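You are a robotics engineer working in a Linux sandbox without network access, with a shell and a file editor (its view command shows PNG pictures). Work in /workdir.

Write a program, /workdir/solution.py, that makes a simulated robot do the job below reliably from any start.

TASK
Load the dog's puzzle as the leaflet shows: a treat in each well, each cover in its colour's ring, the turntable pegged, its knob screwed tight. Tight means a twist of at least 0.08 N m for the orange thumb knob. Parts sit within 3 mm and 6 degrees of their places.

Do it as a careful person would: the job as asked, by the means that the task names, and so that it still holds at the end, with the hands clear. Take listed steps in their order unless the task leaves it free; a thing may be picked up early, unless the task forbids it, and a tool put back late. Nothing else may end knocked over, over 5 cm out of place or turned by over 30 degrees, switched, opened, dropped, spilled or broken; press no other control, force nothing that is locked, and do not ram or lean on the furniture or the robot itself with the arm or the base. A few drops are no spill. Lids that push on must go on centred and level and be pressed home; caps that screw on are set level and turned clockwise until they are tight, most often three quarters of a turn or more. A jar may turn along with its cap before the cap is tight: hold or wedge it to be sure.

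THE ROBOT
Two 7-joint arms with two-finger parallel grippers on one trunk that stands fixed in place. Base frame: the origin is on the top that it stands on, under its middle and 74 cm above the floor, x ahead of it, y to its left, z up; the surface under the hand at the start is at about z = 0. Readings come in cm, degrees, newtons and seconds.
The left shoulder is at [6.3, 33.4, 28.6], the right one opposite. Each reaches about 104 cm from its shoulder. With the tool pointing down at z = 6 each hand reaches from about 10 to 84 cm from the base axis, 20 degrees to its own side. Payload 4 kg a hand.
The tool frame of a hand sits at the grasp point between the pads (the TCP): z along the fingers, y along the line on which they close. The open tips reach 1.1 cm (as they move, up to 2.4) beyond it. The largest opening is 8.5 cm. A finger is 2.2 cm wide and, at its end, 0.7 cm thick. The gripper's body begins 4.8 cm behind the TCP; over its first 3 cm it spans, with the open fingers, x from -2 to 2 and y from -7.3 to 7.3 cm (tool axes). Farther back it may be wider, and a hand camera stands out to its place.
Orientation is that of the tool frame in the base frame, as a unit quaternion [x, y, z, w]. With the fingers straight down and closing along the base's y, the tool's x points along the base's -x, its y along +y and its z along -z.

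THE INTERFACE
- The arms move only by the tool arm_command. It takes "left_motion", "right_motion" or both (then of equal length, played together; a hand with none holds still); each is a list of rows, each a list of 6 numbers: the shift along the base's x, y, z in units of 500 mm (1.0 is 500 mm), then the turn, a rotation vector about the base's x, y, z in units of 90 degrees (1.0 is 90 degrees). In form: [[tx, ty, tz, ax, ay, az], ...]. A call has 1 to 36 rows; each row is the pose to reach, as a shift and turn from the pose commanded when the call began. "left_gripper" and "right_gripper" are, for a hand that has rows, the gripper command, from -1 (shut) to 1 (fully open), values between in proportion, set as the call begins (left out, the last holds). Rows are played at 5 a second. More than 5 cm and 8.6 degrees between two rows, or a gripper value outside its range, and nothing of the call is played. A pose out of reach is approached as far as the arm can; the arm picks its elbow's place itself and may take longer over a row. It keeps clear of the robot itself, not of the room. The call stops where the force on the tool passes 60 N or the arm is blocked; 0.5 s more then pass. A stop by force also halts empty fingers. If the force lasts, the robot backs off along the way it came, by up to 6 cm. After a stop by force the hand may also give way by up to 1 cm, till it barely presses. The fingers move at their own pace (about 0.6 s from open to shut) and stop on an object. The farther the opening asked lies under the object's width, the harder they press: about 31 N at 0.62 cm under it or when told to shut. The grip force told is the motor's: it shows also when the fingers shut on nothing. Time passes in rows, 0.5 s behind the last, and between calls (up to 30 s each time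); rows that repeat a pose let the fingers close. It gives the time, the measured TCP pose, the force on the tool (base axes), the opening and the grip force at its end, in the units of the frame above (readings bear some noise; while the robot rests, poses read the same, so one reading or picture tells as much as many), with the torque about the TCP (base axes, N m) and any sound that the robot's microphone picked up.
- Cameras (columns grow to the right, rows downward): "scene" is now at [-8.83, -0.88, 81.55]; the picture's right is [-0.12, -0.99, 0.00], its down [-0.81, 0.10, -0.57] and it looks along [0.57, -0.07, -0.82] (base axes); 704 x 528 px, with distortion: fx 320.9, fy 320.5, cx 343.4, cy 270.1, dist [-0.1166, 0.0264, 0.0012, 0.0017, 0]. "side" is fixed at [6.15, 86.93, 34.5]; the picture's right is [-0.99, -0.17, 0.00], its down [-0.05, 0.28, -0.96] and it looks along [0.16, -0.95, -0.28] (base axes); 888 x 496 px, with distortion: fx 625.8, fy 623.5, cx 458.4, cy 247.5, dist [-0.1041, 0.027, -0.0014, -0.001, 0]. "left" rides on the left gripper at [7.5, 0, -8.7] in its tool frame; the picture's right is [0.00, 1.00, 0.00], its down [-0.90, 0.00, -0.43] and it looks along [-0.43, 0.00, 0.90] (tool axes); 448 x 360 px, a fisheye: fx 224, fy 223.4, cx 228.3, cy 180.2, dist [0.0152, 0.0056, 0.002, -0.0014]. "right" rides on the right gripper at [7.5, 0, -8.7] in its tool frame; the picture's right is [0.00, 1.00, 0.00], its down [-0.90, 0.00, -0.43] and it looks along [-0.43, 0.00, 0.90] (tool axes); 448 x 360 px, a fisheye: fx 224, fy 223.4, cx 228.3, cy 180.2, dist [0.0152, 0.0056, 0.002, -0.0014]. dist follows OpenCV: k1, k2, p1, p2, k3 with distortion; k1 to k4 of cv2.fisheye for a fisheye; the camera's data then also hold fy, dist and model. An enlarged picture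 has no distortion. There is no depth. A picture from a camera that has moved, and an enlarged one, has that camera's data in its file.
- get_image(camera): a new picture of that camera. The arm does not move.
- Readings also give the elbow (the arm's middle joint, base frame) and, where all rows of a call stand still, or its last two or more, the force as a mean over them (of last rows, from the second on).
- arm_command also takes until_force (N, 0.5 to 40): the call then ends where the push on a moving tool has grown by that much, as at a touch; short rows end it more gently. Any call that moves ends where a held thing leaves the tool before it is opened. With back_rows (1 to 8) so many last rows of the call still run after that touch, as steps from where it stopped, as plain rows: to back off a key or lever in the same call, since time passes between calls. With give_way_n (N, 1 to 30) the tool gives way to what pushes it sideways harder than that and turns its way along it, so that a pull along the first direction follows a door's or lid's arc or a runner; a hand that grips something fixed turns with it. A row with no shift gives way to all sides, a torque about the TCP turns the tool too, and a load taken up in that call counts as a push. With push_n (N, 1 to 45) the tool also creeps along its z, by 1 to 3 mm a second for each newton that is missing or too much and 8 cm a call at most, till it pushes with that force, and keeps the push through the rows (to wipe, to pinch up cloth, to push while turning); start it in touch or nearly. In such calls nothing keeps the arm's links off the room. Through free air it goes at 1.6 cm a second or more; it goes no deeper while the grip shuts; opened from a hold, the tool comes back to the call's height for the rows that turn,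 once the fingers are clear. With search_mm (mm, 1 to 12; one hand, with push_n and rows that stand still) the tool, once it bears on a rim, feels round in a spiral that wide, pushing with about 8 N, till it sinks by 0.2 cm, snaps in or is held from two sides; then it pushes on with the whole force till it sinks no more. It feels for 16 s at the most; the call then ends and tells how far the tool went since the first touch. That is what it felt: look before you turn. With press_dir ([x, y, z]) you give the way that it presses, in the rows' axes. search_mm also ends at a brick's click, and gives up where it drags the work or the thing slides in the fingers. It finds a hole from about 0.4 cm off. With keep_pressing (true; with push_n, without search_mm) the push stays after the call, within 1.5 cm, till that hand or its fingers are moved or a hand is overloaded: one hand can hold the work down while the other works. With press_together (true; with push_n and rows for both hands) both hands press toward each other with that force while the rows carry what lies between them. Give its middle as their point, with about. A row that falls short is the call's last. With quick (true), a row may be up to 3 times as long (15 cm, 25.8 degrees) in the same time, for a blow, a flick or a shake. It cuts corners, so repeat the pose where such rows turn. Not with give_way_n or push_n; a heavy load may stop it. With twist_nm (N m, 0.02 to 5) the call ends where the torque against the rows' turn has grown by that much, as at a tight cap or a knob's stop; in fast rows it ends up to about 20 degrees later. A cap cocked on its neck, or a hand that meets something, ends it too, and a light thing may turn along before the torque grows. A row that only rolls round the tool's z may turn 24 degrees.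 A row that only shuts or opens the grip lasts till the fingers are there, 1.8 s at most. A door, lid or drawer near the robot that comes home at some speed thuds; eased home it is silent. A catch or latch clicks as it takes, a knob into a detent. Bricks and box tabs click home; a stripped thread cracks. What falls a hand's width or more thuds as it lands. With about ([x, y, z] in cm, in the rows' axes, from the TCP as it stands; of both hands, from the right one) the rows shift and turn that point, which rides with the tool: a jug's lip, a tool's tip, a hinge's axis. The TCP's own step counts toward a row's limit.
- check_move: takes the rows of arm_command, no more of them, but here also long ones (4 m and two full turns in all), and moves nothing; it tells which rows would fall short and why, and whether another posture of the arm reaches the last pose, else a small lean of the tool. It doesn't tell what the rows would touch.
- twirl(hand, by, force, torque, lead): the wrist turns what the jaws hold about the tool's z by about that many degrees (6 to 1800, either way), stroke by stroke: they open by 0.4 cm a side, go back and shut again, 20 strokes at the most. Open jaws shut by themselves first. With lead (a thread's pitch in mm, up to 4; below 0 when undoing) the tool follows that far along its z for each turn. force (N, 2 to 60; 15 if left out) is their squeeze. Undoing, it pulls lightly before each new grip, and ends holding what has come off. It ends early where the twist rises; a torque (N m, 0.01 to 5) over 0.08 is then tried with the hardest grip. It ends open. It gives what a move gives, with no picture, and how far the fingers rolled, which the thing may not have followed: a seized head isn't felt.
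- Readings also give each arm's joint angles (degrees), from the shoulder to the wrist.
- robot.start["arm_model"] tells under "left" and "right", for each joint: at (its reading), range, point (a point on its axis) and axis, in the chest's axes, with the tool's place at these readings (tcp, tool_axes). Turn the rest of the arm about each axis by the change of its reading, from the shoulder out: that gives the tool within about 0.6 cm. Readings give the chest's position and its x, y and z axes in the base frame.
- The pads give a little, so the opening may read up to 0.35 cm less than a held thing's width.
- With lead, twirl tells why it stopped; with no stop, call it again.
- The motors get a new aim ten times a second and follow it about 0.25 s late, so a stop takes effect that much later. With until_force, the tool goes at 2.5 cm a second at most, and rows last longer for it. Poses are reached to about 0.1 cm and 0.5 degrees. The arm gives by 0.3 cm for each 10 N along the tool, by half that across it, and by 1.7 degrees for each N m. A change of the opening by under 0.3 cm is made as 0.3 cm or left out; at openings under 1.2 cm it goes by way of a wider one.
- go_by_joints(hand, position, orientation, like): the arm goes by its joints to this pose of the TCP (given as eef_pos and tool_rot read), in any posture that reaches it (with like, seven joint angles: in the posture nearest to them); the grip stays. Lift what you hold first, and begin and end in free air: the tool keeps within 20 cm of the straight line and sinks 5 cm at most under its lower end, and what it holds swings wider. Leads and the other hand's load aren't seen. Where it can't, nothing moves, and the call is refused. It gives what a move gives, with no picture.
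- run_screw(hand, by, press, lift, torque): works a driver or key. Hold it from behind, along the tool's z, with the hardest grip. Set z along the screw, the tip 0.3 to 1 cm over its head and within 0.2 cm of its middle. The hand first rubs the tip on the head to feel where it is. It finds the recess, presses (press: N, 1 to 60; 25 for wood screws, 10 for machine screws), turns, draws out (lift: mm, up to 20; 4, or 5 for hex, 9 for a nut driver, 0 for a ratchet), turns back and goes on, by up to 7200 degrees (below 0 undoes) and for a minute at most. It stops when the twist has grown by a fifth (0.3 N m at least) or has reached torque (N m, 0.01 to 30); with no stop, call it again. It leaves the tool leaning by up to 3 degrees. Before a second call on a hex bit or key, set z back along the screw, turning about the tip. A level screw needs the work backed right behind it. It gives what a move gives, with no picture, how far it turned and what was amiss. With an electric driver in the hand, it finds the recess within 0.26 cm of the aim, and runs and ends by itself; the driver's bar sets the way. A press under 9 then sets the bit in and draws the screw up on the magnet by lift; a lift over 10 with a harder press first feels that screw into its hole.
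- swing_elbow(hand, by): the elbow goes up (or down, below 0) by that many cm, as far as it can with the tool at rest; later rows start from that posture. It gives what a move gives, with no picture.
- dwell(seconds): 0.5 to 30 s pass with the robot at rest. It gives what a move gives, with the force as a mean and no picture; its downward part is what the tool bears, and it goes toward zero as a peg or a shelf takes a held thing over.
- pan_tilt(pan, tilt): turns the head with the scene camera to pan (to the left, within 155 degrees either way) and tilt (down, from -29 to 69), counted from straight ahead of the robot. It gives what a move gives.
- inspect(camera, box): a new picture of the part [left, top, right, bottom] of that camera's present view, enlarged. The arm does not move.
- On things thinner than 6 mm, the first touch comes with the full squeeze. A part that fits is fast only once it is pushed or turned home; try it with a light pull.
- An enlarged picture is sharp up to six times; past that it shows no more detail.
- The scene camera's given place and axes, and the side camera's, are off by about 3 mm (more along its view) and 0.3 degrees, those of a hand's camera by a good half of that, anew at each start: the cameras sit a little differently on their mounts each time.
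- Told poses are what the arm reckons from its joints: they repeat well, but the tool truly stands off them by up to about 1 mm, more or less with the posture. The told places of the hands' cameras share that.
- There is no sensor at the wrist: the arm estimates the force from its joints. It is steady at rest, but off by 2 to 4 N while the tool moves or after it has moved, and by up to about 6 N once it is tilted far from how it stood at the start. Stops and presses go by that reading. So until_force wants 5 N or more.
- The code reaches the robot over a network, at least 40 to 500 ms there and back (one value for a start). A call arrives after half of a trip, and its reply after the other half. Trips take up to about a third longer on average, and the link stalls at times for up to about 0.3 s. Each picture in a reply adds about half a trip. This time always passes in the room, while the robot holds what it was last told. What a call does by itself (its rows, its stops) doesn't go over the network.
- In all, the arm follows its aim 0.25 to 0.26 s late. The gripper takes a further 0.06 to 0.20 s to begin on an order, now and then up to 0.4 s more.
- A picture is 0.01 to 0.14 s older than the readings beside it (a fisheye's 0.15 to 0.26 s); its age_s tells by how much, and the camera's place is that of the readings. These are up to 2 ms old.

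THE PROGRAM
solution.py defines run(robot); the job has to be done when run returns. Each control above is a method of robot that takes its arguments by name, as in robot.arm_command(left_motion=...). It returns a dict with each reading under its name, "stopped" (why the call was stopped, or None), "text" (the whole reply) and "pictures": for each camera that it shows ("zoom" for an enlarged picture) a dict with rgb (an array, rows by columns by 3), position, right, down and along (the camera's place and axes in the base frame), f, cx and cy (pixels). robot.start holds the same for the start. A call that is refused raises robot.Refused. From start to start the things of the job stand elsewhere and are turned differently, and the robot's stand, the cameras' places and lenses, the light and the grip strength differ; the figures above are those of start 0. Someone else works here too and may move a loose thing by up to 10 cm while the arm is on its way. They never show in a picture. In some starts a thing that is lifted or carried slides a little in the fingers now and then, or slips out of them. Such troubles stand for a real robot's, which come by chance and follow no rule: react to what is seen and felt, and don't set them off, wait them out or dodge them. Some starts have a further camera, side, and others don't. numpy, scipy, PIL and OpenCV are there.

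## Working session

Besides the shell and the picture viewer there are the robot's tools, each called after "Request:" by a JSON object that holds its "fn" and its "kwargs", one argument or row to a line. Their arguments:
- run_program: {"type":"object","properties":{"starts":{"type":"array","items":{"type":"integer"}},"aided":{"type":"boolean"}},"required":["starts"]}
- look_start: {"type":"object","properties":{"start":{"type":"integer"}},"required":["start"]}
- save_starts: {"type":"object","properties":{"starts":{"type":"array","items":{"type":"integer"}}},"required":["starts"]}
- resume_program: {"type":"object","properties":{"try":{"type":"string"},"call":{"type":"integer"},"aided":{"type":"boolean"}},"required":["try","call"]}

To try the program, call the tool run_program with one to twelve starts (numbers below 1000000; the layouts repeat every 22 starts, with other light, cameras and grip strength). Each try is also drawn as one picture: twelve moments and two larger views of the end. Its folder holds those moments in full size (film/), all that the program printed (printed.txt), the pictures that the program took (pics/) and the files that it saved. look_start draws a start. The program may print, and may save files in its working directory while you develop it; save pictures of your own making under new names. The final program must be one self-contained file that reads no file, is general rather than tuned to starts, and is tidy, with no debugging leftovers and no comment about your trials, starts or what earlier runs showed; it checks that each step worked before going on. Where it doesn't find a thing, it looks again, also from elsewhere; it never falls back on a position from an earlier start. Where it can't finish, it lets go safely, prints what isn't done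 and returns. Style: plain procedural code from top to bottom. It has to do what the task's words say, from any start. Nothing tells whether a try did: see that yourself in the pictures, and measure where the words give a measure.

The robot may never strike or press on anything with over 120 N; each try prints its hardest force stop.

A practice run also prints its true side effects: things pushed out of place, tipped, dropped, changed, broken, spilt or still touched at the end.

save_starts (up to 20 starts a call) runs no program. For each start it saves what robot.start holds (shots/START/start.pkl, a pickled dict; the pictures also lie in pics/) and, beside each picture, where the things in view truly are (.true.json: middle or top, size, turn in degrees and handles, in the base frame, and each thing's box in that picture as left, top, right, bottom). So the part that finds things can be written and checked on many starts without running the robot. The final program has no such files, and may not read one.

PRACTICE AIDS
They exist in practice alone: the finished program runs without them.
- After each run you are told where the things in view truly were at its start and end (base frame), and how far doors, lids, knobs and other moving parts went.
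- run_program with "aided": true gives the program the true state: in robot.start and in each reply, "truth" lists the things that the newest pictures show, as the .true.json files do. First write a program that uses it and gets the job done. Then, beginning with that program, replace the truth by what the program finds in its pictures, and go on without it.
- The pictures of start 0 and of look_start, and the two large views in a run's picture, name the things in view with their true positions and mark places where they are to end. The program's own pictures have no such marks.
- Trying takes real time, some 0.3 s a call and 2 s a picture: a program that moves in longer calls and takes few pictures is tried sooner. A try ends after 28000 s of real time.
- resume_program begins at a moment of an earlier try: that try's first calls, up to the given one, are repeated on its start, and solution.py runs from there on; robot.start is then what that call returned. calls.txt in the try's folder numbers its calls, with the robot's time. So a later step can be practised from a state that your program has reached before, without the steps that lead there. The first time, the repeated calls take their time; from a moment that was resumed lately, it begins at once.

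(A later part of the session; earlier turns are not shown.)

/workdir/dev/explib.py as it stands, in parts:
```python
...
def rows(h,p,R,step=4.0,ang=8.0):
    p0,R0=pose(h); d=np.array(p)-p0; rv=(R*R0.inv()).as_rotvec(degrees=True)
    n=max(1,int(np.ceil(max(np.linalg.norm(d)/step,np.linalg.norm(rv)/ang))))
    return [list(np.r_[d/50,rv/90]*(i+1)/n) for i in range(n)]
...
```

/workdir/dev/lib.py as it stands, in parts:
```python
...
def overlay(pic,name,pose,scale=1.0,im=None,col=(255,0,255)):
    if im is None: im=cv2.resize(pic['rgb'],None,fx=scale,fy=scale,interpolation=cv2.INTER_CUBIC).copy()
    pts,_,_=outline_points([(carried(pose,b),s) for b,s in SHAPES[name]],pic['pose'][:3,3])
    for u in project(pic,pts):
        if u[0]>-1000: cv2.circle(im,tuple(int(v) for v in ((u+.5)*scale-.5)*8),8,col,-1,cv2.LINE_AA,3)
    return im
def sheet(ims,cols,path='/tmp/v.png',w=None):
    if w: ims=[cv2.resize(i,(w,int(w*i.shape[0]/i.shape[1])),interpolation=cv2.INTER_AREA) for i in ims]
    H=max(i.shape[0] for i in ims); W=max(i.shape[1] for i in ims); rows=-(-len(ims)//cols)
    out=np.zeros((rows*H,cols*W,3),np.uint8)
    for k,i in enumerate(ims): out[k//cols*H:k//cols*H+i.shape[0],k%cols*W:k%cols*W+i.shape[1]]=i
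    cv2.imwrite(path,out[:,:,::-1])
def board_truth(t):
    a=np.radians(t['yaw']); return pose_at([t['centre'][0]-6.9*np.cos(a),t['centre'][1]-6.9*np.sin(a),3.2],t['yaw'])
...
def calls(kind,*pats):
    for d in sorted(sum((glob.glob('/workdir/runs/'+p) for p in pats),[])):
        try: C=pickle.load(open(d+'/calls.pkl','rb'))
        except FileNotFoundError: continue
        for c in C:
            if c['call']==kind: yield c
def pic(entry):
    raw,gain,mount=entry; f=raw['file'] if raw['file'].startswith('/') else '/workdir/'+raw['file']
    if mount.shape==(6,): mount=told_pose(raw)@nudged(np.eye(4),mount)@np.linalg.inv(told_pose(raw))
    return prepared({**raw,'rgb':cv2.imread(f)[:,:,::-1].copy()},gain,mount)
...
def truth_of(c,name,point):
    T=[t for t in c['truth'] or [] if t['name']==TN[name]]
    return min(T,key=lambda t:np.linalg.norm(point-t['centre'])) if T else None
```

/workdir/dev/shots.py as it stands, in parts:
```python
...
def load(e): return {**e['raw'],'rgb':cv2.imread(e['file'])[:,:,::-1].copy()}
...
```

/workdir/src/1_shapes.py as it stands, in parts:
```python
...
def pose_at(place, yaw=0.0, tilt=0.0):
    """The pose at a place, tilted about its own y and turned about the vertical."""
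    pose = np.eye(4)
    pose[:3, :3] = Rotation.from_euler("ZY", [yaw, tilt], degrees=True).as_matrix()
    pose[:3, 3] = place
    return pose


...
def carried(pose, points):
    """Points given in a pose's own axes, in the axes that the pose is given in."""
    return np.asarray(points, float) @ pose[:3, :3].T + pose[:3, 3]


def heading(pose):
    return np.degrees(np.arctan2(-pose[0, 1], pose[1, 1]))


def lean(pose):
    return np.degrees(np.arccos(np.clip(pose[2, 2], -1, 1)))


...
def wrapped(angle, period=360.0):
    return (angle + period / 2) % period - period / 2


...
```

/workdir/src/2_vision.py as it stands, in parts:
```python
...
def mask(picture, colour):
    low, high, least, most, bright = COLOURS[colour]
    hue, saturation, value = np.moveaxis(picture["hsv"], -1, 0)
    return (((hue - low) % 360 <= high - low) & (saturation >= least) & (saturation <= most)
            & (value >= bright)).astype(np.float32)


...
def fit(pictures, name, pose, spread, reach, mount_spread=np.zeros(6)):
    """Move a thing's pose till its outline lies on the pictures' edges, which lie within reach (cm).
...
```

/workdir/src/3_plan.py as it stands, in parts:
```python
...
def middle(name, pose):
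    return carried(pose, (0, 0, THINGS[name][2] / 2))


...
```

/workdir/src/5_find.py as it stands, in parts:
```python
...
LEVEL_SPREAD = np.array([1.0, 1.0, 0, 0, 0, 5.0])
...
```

```bash
cd /workdir && python3 dev/story.py 013_start16 50 175 26; echo; python3 dev/story.py 013_start12 50 175 20; echo; python3 dev/story.py 013_start9 290 520 22; echo; python3 dev/story.py 013_start17 50 400 60 | grep -v "sight treat <[0-9. -]* 0.40\|picked <\|put \[True"; echo;  python3 dev/story.py 013_start21 380 520 14
```

```text
 52 108.2 sight treat <28.07 -29.40 0.40 y-9.6 l0.0> ERR [-0.03, 0.1, -0.05] yaw 0.4 tilt 0 
 58 114.7 sight treat <28.15 -26.36 0.40 y-16.4 l0.0> ERR [-0.05, 0.04, -0.05] yaw 0.6 tilt 0 
 59 117.6 plan treat <28.15 -26.36 0.40 y-16.4 l0.0> -> [left <28.15 -26.36 3.55 y-16.4 l0.0> None] 
 64 125.2 sight treat <28.12 -26.49 0.40 y-16.5 l0.0> ERR [-0.08, -0.09, -0.05] yaw 0.5 tilt 0 
 70 131.5 sight treat <28.11 -26.50 0.40 y-16.4 l0.0> ERR [-0.09, -0.1, -0.05] yaw 0.6 tilt 0 
 73 138.0 picked <-0.02 0.00 -3.20 y0.0 l0.4> 
 74 143.4 !! DROP treat at <33.50 8.66 13.34 y-76.8 l0.3> f 0.81 
 76 146.6 put [False <-0.02 0.00 -3.20 y0.0 l0.4>] 
 80 149.7 !! NOT SEATED treat None ERR [-3.39, 6.49, -0.05] yaw -14.9 tilt 0 
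 82 151.9 sight treat None 
 82 151.9 plan treat <27.78 -19.51 0.40 y-33.9 l0.0> -> [left <27.78 -19.51 3.55 y-123.9 l0.0> None] 
 87 158.5 sight treat <27.61 -19.98 0.40 y-34.4 l0.0> ERR [0.01, 0.12, -0.05] yaw 0.6 tilt 0 
 91 162.9 sight treat <27.65 -19.99 0.40 y-34.5 l0.0> ERR [0.05, 0.11, -0.05] yaw 0.5 tilt 0 
 95 170.4 picked <-0.01 -0.00 -3.13 y89.8 l0.1> 
 96 173.8 !! DROP treat at <30.69 14.14 12.84 y-93.4 l0.3> f 0.92 
 98 176.7 put [False <-0.01 -0.00 -3.13 y89.8 l0.1>] 
103 181.0 SEATED treat <-4.50 0.00 -2.20 y-0.0 l0.0> ERR [-0.39, -0.31, -0.05] yaw 12.1 tilt 90 
103 181.0 plan treat <31.12 -24.50 0.40 y-40.6 l0.0> -> [left <31.29 -24.65 3.63 y-40.6 l8.0> None] 
108 190.0 sight treat <30.89 -25.10 0.40 y-41.3 l0.0> ERR [-0.11, 0.0, -0.05] yaw 0.7 tilt 0 
116 198.5 sight treat <30.86 -25.09 0.40 y-41.5 l0.0> ERR [-0.14, 0.01, -0.05] yaw 0.5 tilt 0 
122 207.7 picked <0.27 0.00 -3.37 y0.2 l8.3> 
134 223.1 put [True <0.27 -0.07 -3.37 y0.2 l8.3>] 
139 227.6 SEATED treat <2.25 3.90 -2.20 y0.0 l0.0> ERR [0.38, -0.37, -0.05] yaw -14.9 tilt 0 
139 227.6 plan treat <33.50 -19.89 0.40 y-21.5 l0.0> -> [left <33.50 -19.89 3.55 y-21.5 l0.0> None] 
144 234.3 sight treat <33.34 -20.53 0.40 y-21.6 l0.0> ERR [-0.06, -0.03, -0.05] yaw 0.4 tilt 0 
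149 239.8 sight treat <33.30 -20.55 0.40 y-21.6 l0.0> ERR [-0.1, -0.05, -0.05] yaw 0.4 tilt 0 

 52 93.5 sight treat <21.85 -36.21 0.40 y1.4 l0.0> ERR [-0.05, -0.01, -0.05] yaw 0.4 tilt 0 
 58 98.6 sight treat <21.88 -36.17 0.40 y1.2 l0.0> ERR [-0.02, 0.03, -0.05] yaw 0.2 tilt 0 
 67 108.7 picked <-0.26 -0.00 -3.24 y89.6 l8.4> 
 68 111.9 !! DROP treat at <39.91 -11.66 12.90 y-26.2 l8.2> f 0.81 
 70 114.5 put [False <-0.26 -0.00 -3.24 y89.6 l8.4>] 
 75 117.9 !! NOT SEATED treat None ERR [0.49, 5.36, -2.25] yaw 19.4 tilt 0 
 78 119.4 sight treat <40.90 -10.20 3.20 y-31.5 l0.0> ERR [-0.0, -0.0, -0.05] yaw 0.5 tilt 0 
 78 119.4 plan treat <40.90 -10.20 3.20 y-31.5 l0.0> -> [left <40.90 -10.20 6.35 y-31.5 l0.0> None] 
 83 123.8 sight treat <40.87 -10.16 3.20 y-31.8 l0.0> ERR [-0.03, 0.04, -0.05] yaw 0.2 tilt 0 
 91 129.8 sight treat <40.87 -10.18 3.20 y-31.9 l0.0> ERR [-0.03, 0.02, -0.05] yaw 0.1 tilt 0 
102 141.0 picked <0.02 0.00 -3.12 y0.0 l0.3> 
103 142.3 !! DROP treat at <41.31 -6.74 12.68 y-19.7 l0.3> f 0.64 
105 145.1 put [False <0.02 0.00 -3.12 y0.0 l0.3>] 
110 148.5 !! NOT SEATED treat None ERR [0.12, 1.76, -2.25] yaw 10.3 tilt 0 
112 149.9 sight treat None 
112 149.9 plan treat <28.99 -29.88 0.40 y-4.9 l0.0> -> [left <28.99 -29.88 3.55 y-4.9 l0.0> None] 
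117 155.0 sight treat <28.73 -29.73 0.40 y-4.6 l0.0> ERR [-0.07, -0.03, -0.05] yaw 0.4 tilt 0 
121 158.6 sight treat <28.76 -29.73 0.40 y-4.6 l0.0> ERR [-0.04, -0.03, -0.05] yaw 0.4 tilt 0 
127 166.2 picked <-0.00 -0.01 -3.16 y0.0 l0.5> 
140 178.4 lowered False dz 0.48 dxy [-0.73, -0.52] 

292 445.5 sight treat <27.72 -31.41 0.40 y-22.3 l0.0> ERR [0.02, 0.09, -0.05] yaw -0.3 tilt 0 
293 447.8 plan treat <27.72 -31.41 0.40 y-22.3 l0.0> -> [left <27.72 -31.41 3.55 y-22.3 l0.0> None] 
298 454.9 sight treat <27.66 -31.48 0.43 y-23.6 l1.3> ERR [-0.06, 0.02, -0.02] yaw -1.6 tilt 0 
306 464.1 sight treat <27.77 -31.44 0.43 y62.0 l7.3> ERR [-0.03, 0.02, -0.03] yaw -6.0 tilt 0 
318 481.3 picked <-0.01 0.00 -3.18 y-0.1 l0.3> 
331 499.0 put [True <0.06 -0.09 -3.18 y-0.1 l0.3>] 
336 503.8 SEATED treat <12.30 -4.60 -2.20 y-0.0 l0.0> ERR [0.05, -0.16, -0.05] yaw -0.1 tilt 0 
336 503.8 plan treat <18.80 -36.09 0.40 y-0.0 l0.0> -> [right <18.80 -37.11 3.63 y-90.0 l40.0> None] 
346 521.5 sight treat <25.84 -30.75 0.40 y49.3 l0.0> ERR [-0.06, -0.25, -0.05] yaw 1.3 tilt 0 
347 523.9 plan treat <25.84 -30.75 0.40 y49.3 l0.0> -> [left <25.84 -30.75 3.55 y-40.7 l0.0> None] 
357 540.2 sight treat <25.81 -30.51 0.40 y-41.8 l0.0> ERR [-0.09, -0.01, -0.05] yaw 0.2 tilt 0 
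361 544.8 sight treat <25.79 -30.51 0.40 y-41.7 l0.0> ERR [-0.11, -0.01, -0.05] yaw 0.3 tilt 0 
372 560.3 picked <-0.02 0.00 -3.16 y90.0 l0.1> 
385 577.0 put [True <-0.01 0.01 -3.16 y90.0 l0.1>] 
390 581.8 SEATED treat <18.50 0.00 -2.20 y-0.0 l0.0> ERR [0.04, 0.03, -0.05] yaw -0.1 tilt 0 
390 581.8 plan turntable <25.01 22.54 0.00 y82.0 l0.0> -> [right <25.01 22.54 3.15 y127.0 l0.0> None] 
398 597.3 sight turntable <25.05 22.68 0.00 y81.7 l0.0> ERR [0.15, 0.08, 0.02] yaw -0.3 tilt 0 
406 606.3 sight turntable <25.04 22.64 0.00 y81.7 l0.0> ERR [0.14, 0.04, 0.02] yaw -0.3 tilt 0 
414 618.8 picked <-0.01 0.00 -3.16 y-45.2 l0.0> 
415 626.4 !! DROP turntable at <16.59 12.10 12.83 y3.1 l0.2> f 0.73 
417 629.7 put [False <-0.01 0.00 -3.16 y-45.2 l0.0>] 
422 634.0 !! NOT SEATED turntable None ERR [4.31, -10.96, 0.72] yaw -48.4 tilt 20 

 68 111.1 !! DROP treat at <23.42 -12.22 12.97 y-82.3 l0.5> f 0.76 
 70 113.8 put [False <-0.02 0.00 -3.16 y89.9 l0.5>] 
 75 117.3 !! NOT SEATED treat None ERR [-0.74, 6.01, 0.95] yaw -10.2 tilt 90 
 78 119.0 sight treat <23.26 -12.15 0.00 y15.0 l0.0> ERR [-0.04, -0.05, -0.05] yaw -1.0 tilt 90 
 78 119.0 plan treat <23.26 -12.15 0.00 y15.0 l0.0> -> [left <23.32 -12.37 3.23 y-75.0 l8.0> None] 
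 83 123.6 sight treat <23.23 -12.12 0.00 y14.7 l0.0> ERR [-0.07, -0.02, -0.05] yaw -1.3 tilt 90 
 88 128.0 sight treat <23.26 -12.13 0.00 y15.0 l0.0> ERR [-0.04, -0.03, -0.05] yaw -1.0 tilt 90 
 92 134.6 !! DROP treat at <23.02 -9.33 12.79 y-79.5 l8.1> f 0.51 
 94 137.1 put [False <0.22 -0.00 -3.18 y90.0 l8.0>] 
 99 140.3 SEATED treat <-4.50 0.00 -2.20 y-0.0 l0.0> ERR [-0.25, 2.06, -2.25] yaw 2.8 tilt 90 
 99 140.3 plan treat <23.05 -18.29 0.40 y0.1 l0.0> -> [left <23.05 -18.29 3.55 y-89.9 l0.0> None] 
139 178.1 SEATED treat <2.25 3.90 -2.20 y0.0 l0.0> ERR [0.07, -0.12, -0.05] yaw 1.8 tilt 0 
139 178.1 plan treat <17.56 -20.06 0.40 y-12.5 l0.0> -> [left <17.78 -20.11 3.63 y-12.5 l8.0> None] 
171 213.6 SEATED treat <12.30 4.60 -2.20 y0.0 l0.0> ERR [0.01, 0.04, -0.05] yaw -0.1 tilt 0 
171 213.6 plan treat <22.53 -23.45 0.40 y-20.0 l0.0> -> [left <22.53 -23.45 3.55 y-110.0 l0.0> None] 
205 248.8 SEATED treat <12.30 -4.60 -2.20 y-0.0 l0.0> ERR [-0.05, -0.11, -0.05] yaw -0.1 tilt 0 
205 248.8 plan treat <16.73 -25.38 0.40 y6.2 l0.0> -> [left <17.17 -25.34 3.68 y6.2 l16.0> None] 
236 285.9 SEATED treat <18.50 0.00 -2.20 y-0.0 l0.0> ERR [0.03, 0.06, -0.05] yaw 0.9 tilt 0 
236 285.9 plan turntable <21.27 37.22 0.00 y1.3 l0.0> -> [right <21.47 37.12 3.23 y-28.7 l8.0> None] 
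243 298.9 sight turntable <21.61 37.20 0.00 y2.3 l0.0> ERR [-0.09, 0.0, 0.03] yaw 0.3 tilt 0 
251 305.4 sight turntable <21.60 37.21 0.00 y2.4 l0.0> ERR [-0.1, 0.01, 0.02] yaw 0.4 tilt 0 
260 320.1 !! DROP turntable at <22.10 1.54 13.54 y48.1 l6.0> f 0.82 
262 322.9 put [False <0.23 -0.00 -3.20 y29.6 l7.8>] 
266 325.3 !! NOT SEATED turntable None ERR [0.12, -4.5, -2.08] yaw 19.2 tilt 16 
269 326.9 sight turntable None 
269 326.9 >> search turntable 
288 339.7 plan turntable <21.30 2.59 5.09 y77.8 l16.6> -> [right <21.28 3.49 8.16 y77.8 l16.6> None] 
294 350.5 sight turntable None 
295 351.7 >> search turntable 
314 363.6 plan turntable <21.32 2.59 5.06 y77.8 l16.5> -> [right <21.30 3.49 8.12 y136.0 l16.5> None] 
320 374.6 sight turntable None 
321 375.9 >> search turntable 
340 387.9 plan turntable <21.32 2.59 5.06 y77.8 l16.5> -> [right <21.30 3.49 8.08 y2.3 l16.5> None] 
345 398.9 sight turntable None 
346 399.8 >> search turntable 
365 412.0 plan turntable <21.32 2.59 5.06 y77.8 l16.5> -> [left <21.31 3.30 8.25 y-87.8 l8.5> None] 
370 422.2 sight turntable None 
371 423.4 >> search turntable 
389 434.9 plan turntable <21.30 2.59 5.09 y77.8 l16.6> -> [left <21.47 3.42 8.22 y-28.8 l14.4> None] 

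380 547.2 >> search turntable 
399 563.3 plan turntable <15.59 -23.15 3.20 y-5.4 l0.0> -> [left <16.24 -23.21 6.50 y-5.4 l24.0> None] 
405 578.2 sight turntable <14.97 -23.32 3.20 y-4.6 l0.0> ERR [-0.03, -0.02, 0.02] yaw 0.4 tilt 0 
413 586.7 sight turntable <14.96 -23.28 3.20 y-4.7 l0.0> ERR [-0.04, 0.02, 0.02] yaw 0.3 tilt 0 
425 603.4 picked <0.72 0.00 -3.24 y-0.3 l23.6> 
433 633.4 put [True <0.74 0.00 -3.15 y-0.1 l23.6>] 
438 638.8 SEATED turntable <-0.09 0.01 0.00 y0.3 l0.0> ERR [0.07, -0.01, 0.02] yaw -0.3 tilt 0 
438 638.8 plan peg <53.02 20.13 0.00 y-0.0 l0.0> -> [left <53.02 20.13 5.40 y15.0 l0.0> None] 
443 646.1 sight peg <52.06 20.03 0.00 y-0.0 l0.0> ERR [-0.04, -0.07, 0.0] yaw -125.0 tilt 0 
451 655.1 sight peg <52.08 20.03 0.00 y-0.0 l0.0> ERR [-0.02, -0.07, 0.0] yaw -125.0 tilt 0 
464 673.0 picked <-0.02 -0.02 -5.35 y-15.3 l0.3> 
465 673.0 . go_ l [51.70 12.99 15.03] w 0.00 F [0.10 1.90 -3.30] [23, 34, 0, 89, 0, 57, -28] STOP stopped (left hand): the held thing left the tool; the commanded pose is now 
465 674.7 !! GO FAILED left <39.06 -14.03 15.03 y-37.4 l0.3> 
465 674.7 !! DROP peg at <51.70 12.99 15.03 y4.8 l0.2> f 0.67 
```

```bash
cd /workdir && python3 dev/story.py 013_start21 465 560 10; python3 dev/story.py 013_start9 420 520 12; python3 dev/story.py 013_start0 280 900 90 | grep -A3 "DROP" | grep -v "put \[\|^--"; python3 dev/harvest.py 'runs/013*' > /dev/null; cat > /tmp/v1.py <<'EOF'
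exec(open('/workdir/dev/lib.py').read())
ims=[]
for run,n in (('013_start9',422),('013_start17',266),('013_start17',99),('013_start12',110),('013_start11',105),('013_start16',103)):
    c=[c for c in calls('seated_pose',run) if c['n']==n][0]
    ims+=[pic(e)['rgb'] for e in c['pics'][:2]]
sheet(ims,4,w=340)
EOF
python3 /tmp/v1.py
```

```text
465 673.0 . go_ l [51.70 12.99 15.03] w 0.00 F [0.10 1.90 -3.30] [23, 34, 0, 89, 0, 57, -28] STOP stopped (left hand): the held thing left the tool; the commanded pose is now 
465 674.7 !! GO FAILED left <39.06 -14.03 15.03 y-37.4 l0.3> 
465 674.7 !! DROP peg at <51.70 12.99 15.03 y4.8 l0.2> f 0.67 
467 677.8 put [False <-0.02 -0.02 -5.35 y-15.3 l0.3>] 
470 681.1 sight peg None 
470 681.1 >> search peg 
487 695.5 plan peg <21.15 -10.75 1.10 y-3.9 l90.0> -> [None None None] 
487 695.5 >> search peg 
503 711.5 plan peg <21.15 -10.75 1.10 y-3.8 l90.0> -> [None None None] 
503 711.5 >> search peg 
422 634.0 !! NOT SEATED turntable None ERR [4.31, -10.96, 0.72] yaw -48.4 tilt 20 
425 636.7 sight turntable None 
425 636.7 >> search turntable 
444 655.0 plan turntable <16.05 11.31 2.67 y-44.8 l20.1> -> [right <16.03 12.21 5.83 y91.9 l12.1> None] 
450 670.5 sight turntable <16.08 11.47 2.63 y-45.1 l20.4> ERR [0.08, 0.03, 0.09] yaw -4.1 tilt 20 
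457 677.8 sight turntable None 
458 680.4 >> search turntable 
477 696.8 plan turntable <16.05 11.31 2.67 y-44.8 l20.0> -> [right <16.22 12.32 5.75 y150.4 l17.5> None] 
483 712.6 sight turntable None 
484 714.9 >> search turntable 
502 731.2 plan turntable <16.05 11.31 2.67 y-44.8 l20.1> -> [right <16.25 12.43 5.74 y2.0 l21.6> None] 
508 745.7 sight turntable None 
312 341.3 !! DROP turntable at <19.54 7.58 12.83 y31.9 l0.2> f 0.58 
319 347.4 !! NOT SEATED turntable None ERR [6.33, -11.44, 0.42] yaw -75.6 tilt 23 
322 348.8 sight turntable None 
466 489.9 !! DROP peg at <34.62 1.31 15.20 y125.5 l0.1> f 0.28 
472 495.2 !! NOT SEATED peg None ERR [-11.95, -5.08, -1.7] yaw 5.3 tilt 0 
475 496.6 sight peg <33.18 0.59 3.20 y-0.0 l0.0> ERR [0.08, -0.01, 0.0] yaw 106.0 tilt 0 
536 557.0 !! DROP knob at <44.84 6.98 12.91 y138.1 l0.2> f 0.17 
543 562.9 sight knob <43.61 5.81 0.00 y-0.0 l0.0> ERR [0.11, 0.01, 0.0] yaw 152.0 tilt 0 
543 562.9 plan knob <43.61 5.81 0.00 y-0.0 l0.0> -> [right <43.61 5.81 3.10 y135.0 l0.0> None] 
617 825.3 !! DROP green cover at <35.46 -25.77 13.02 y-49.2 l0.4> f 0.39 
624 831.3 !! NOT SEATED green cover None ERR [-12.75, 1.24, 2.45] yaw 119.7 tilt 0 
627 832.8 sight green cover <34.81 -24.66 0.00 y-0.0 l0.0> ERR [-0.09, 0.04, -0.05] yaw -140.0 tilt 0 
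683 889.1 !! DROP yellow cover at <37.13 32.21 13.07 y36.4 l0.4> f 0.10 
690 895.2 sight yellow cover None 
690 895.2 >> search yellow cover 
```

View /tmp/v.png

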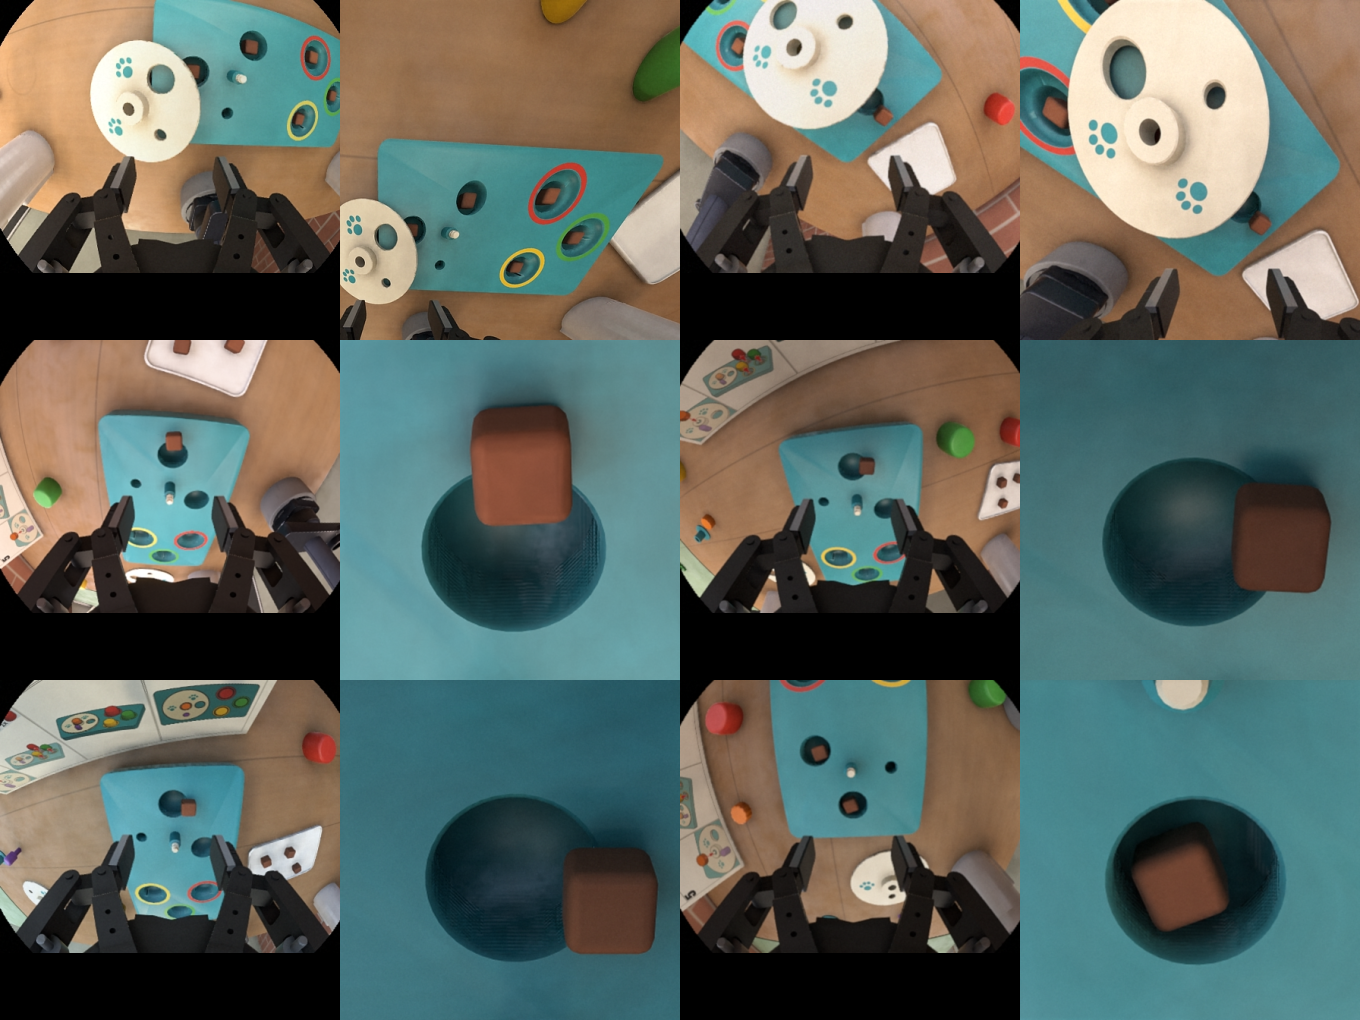

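```bash
cd /workdir && cat > /tmp/v2.py <<'EOF'
exec(open('/workdir/dev/lib.py').read())
ims=[]; rows=[]
for c in calls('sight','012*','013*'):
    name=c['args'][1]
    if c['result'] is None or name!='treat': continue
    p=pic(c['pics'][-1]); t=truth_of(c,name,middle(name,c['result']))
    P=pose_at([*middle(name,c['result'])[:2],t['foot_top_z'][0]],heading(c['result']))
    q,sh,_=fit([p],name,P,[1,1,0,0,0,20],0.2); rows.append((sh,c['run'],c['n'],p,q,lean(c['result'])))
rows.sort(key=lambda r:r[0]); print(np.percentile([r[0] for r in rows],[0,2,5,10,25,50]),len(rows))
for r in rows[:12]:
    print('%.2f'%r[0],r[1],r[2],round(r[5],1)); ims.append(overlay(r[3],'treat',r[4]))
sheet(ims,6,w=230)
EOF
python3 /tmp/v2.py
```

```text
[0.53 0.86 0.89 0.95 1.   1.  ] 171
0.53 runs/013_start9 61 0.0
0.75 runs/013_start2 74 0.0
0.81 runs/013_start9 130 0.0
0.86 runs/013_start17 83 0.0
0.86 runs/013_start21 245 0.0
0.86 runs/013_start9 107 4.9
0.86 runs/013_start9 123 0.0
0.88 runs/012_start7 239 0.0
0.88 runs/013_start9 67 0.0
0.89 runs/012_start7 245 0.0
0.89 runs/013_start21 237 0.0
0.90 runs/013_start16 186 0.0
```

View /tmp/v.png

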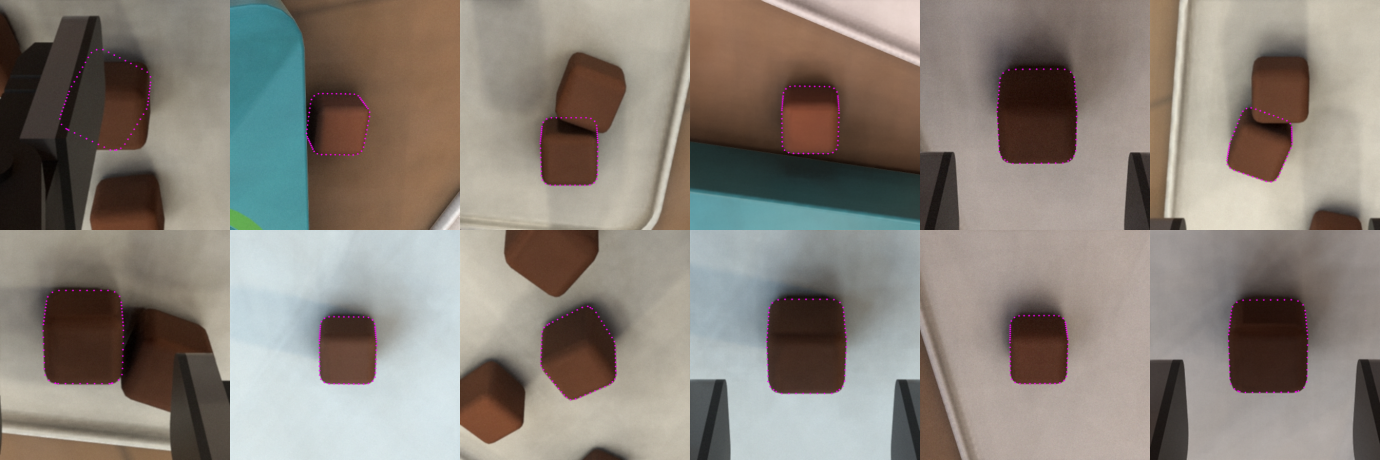

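```bash
cd /workdir && cat > /tmp/v3.py <<'EOF'
exec(open('/workdir/dev/lib.py').read())
ims=[]
for c in calls('sight','013_start9'):
    if c['n'] in (298,306,346):
        p=pic(c['pics'][-1]); ims+=[pic(c['pics'][0])['rgb'],overlay(p,'treat',c['result']),(np.dstack([mask(p,'brown')]*3)*255).astype(np.uint8)]
sheet(ims,5,w=270)
E=[]
for c in calls('seated_pose','010*','011*','012*','013*'):
    if c['args'][1]=='treat' and c['result'] is not None:
        B=board_truth([t for t in c['truth'] if t['name']=='puzzle board'][0]); w=carried(B,c['result'][:3,3]); t=truth_of(c,'treat',w)
        E.append((np.hypot(*(w-t['centre'])[:2]),abs(wrapped(t['yaw']-heading(B),90)),t['tilt'],c['run'],c['n']))
E.sort(key=lambda e:-e[0]); print(len(E),np.percentile([e[0] for e in E],[50,75,90,95]),np.percentile([e[1] for e in E],[50,75,90,95])); print([('%.2f'%e[0],*e[1:]) for e in E[:14]])
EOF
python3 /tmp/v3.py; awk '$1>=296 && $1<=306' runs/013_start9/log.txt | grep fit | cut -c1-100
```

```text
131 [0.13 0.2  0.25 0.3 ] [12.  28.5 43.  45. ]
[('2.09', np.float64(3.0), 90, 'runs/013_start17', 99), ('0.45', np.float64(12.0), 90, 'runs/013_start16', 103), ('0.44', np.float64(15.0), 0, 'runs/013_start16', 139), ('0.43', np.float64(7.0), 90, 'runs/013_start12', 164), ('0.38', np.float64(29.0), 0, 'runs/011_start10', 110), ('0.36', np.float64(1.0), 0, 'runs/012_start1', 121), ('0.31', np.float64(3.0), 0, 'runs/013_start11', 198), ('0.29', np.float64(15.000000000000014), 0, 'runs/011_start8', 103), ('0.28', np.float64(45.0), 0, 'runs/011_start15', 66), ('0.27', np.float64(15.0), 0, 'runs/011_start10', 61), ('0.26', np.float64(1.9999999999999858), 0, 'runs/013_start2', 254), ('0.25', np.float64(33.0), 0, 'runs/011_start13', 106), ('0.25', np.float64(0.0), 0, 'runs/013_start0', 189), ('0.25',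 np.float64(0.0), 0, 'runs/012_start20', 197)]
298  454.9    fit treat 1 <26.13 -30.37 0.40 y-22.5 l0.0> share 0.42
298  454.9    fit treat 1 <27.10 -31.10 0.40 y40.5 l0.0> share 0.44
298  454.9    fit treat 1 <27.11 -31.11 0.40 y-48.4 l0.0> share 0.46
298  454.9    fit treat 1 <27.66 -31.48 0.43 y-23.6 l1.3> share 1.00
306  464.1    fit treat 1 <26.17 -30.38 0.40 y-20.4 l0.0> share 0.34
306  464.1    fit treat 1 <27.04 -31.06 0.40 y40.8 l0.0> share 0.38
306  464.1    fit treat 1 <26.32 -30.37 0.40 y-44.3 l0.0> share 0.38
306  464.1    fit treat 1 <27.77 -31.44 0.43 y62.0 l7.3> share 0.97
```

View /tmp/v.png

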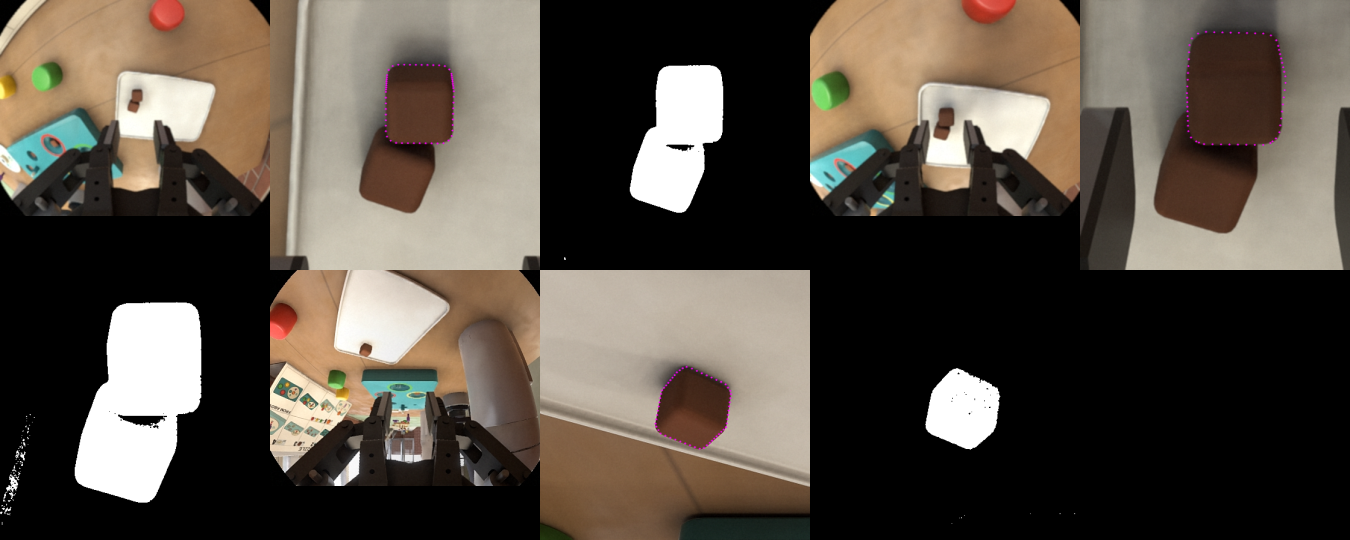

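```bash
cd /workdir && python3 - <<'EOF'
import json,glob
f=sorted(glob.glob('/workdir/shots/0/pics/*scene.true.json'))[0]; d=json.load(open(f)); print({k:(v if k!='things' else len(v)) for k,v in d.items()}); print([t for t in d['things'] if 'treat' in t['name']][:1]); print(set(k for t in d['things'] for k in t))
EOF
cat > /tmp/v4.py <<'EOF'
exec(open('/workdir/dev/lib.py').read())
E=[]
for c in calls('seated_pose','012*','013*'):
    if c['args'][1]=='treat' and c['result'] is not None:
        B=c['after']; P=[pic(e) for e in c['pics'][:2]]
        B=max((fit(P,'board',B,LEVEL_SPREAD,r)[:2] for r in (.2,.5)),key=lambda r:r[1])[0]
        g=B@pose_at((*c['result'][:2,3],-2.2)); q,sh=max((fit(P[1:],'treat',g@pose_at((0,0,0),y),[1,1,0,0,0,20],0.8)[:2] for y in(0,30,-30)),key=lambda r:r[1])
        off=np.linalg.inv(c['hand'][:3,:3])@(q-g)[:3,3]
        Bt=board_truth([t for t in c['truth'] if t['name']=='puzzle board'][0]); w=carried(Bt,c['result'][:3,3]); t=truth_of(c,'treat',w)
        E.append((np.hypot(*off[:2]),*off[:2],wrapped(heading(q)-heading(B),90),sh,np.hypot(*(w-t['centre'])[:2]),lean(c['hand']),c['run'][5:],c['n']))
E.sort(key=lambda e:-e[0]); A=np.array([e[:7] for e in E]); print(len(E),np.percentile(A[:,0],[50,75,90,95]),'mean',np.median(A[:,1:3],axis=0),'share',np.percentile(A[:,4],[0,10,50]))
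for e in E[:12]: print(np.array(e[:7]),e[7:])
EOF
python3 /tmp/v4.py
```

```text
{'time_s': 0.0, 'things': 14}
[{'name': 'dog treat', 'centre': [33.2, -37.9, 1.3], 'size': [1.7, 1.7, 1.7], 'yaw': -97.0, 'tilt': 0, 'foot_top_z': [0.4, 2.1], 'box': [448, 294, 455, 301]}]
{'size', 'name', 'tilt', 'foot_top_z', 'box', 'centre', 'yaw'}
56 [0.24 0.49 0.58 0.67] mean [-0.18 -0.02] share [0.49 0.64 0.85]
[ 1.08  1.03 -0.32  6.61  0.49  2.09  8.06] ('013_start17', 99)
[ 0.88 -0.85  0.24  0.89  0.49  0.43  0.26] ('013_start12', 164)
[ 0.7  -0.69 -0.14 -0.25  0.54  0.44  8.27] ('013_start16', 139)
[ 0.66 -0.65  0.12 -2.37  0.67  0.03  8.08] ('012_start8', 93)
[ 0.6  -0.6   0.04 -3.45  0.68  0.12  8.27] ('013_start21', 197)
[ 0.6  -0.6   0.08 -0.11  0.89  0.25  7.9 ] ('012_start20', 197)
[  0.56  -0.53  -0.18 -32.62   0.49   0.22   0.26] ('013_start11', 167)
[ 0.56 -0.56 -0.02 -1.16  0.7   0.1   0.  ] ('013_start9', 208)
[ 0.55 -0.55 -0.04 -2.11  0.72  0.13  0.26] ('013_start17', 139)
[ 0.54 -0.54 -0.02 -0.06  0.74  0.07  8.2 ] ('013_start21', 272)
[ 0.51 -0.51  0.04 -0.01  0.81  0.21  7.88] ('012_start1', 216)
[ 0.49 -0.49 -0.04  1.2   0.81  0.12  0.36] ('012_start20', 156)
```

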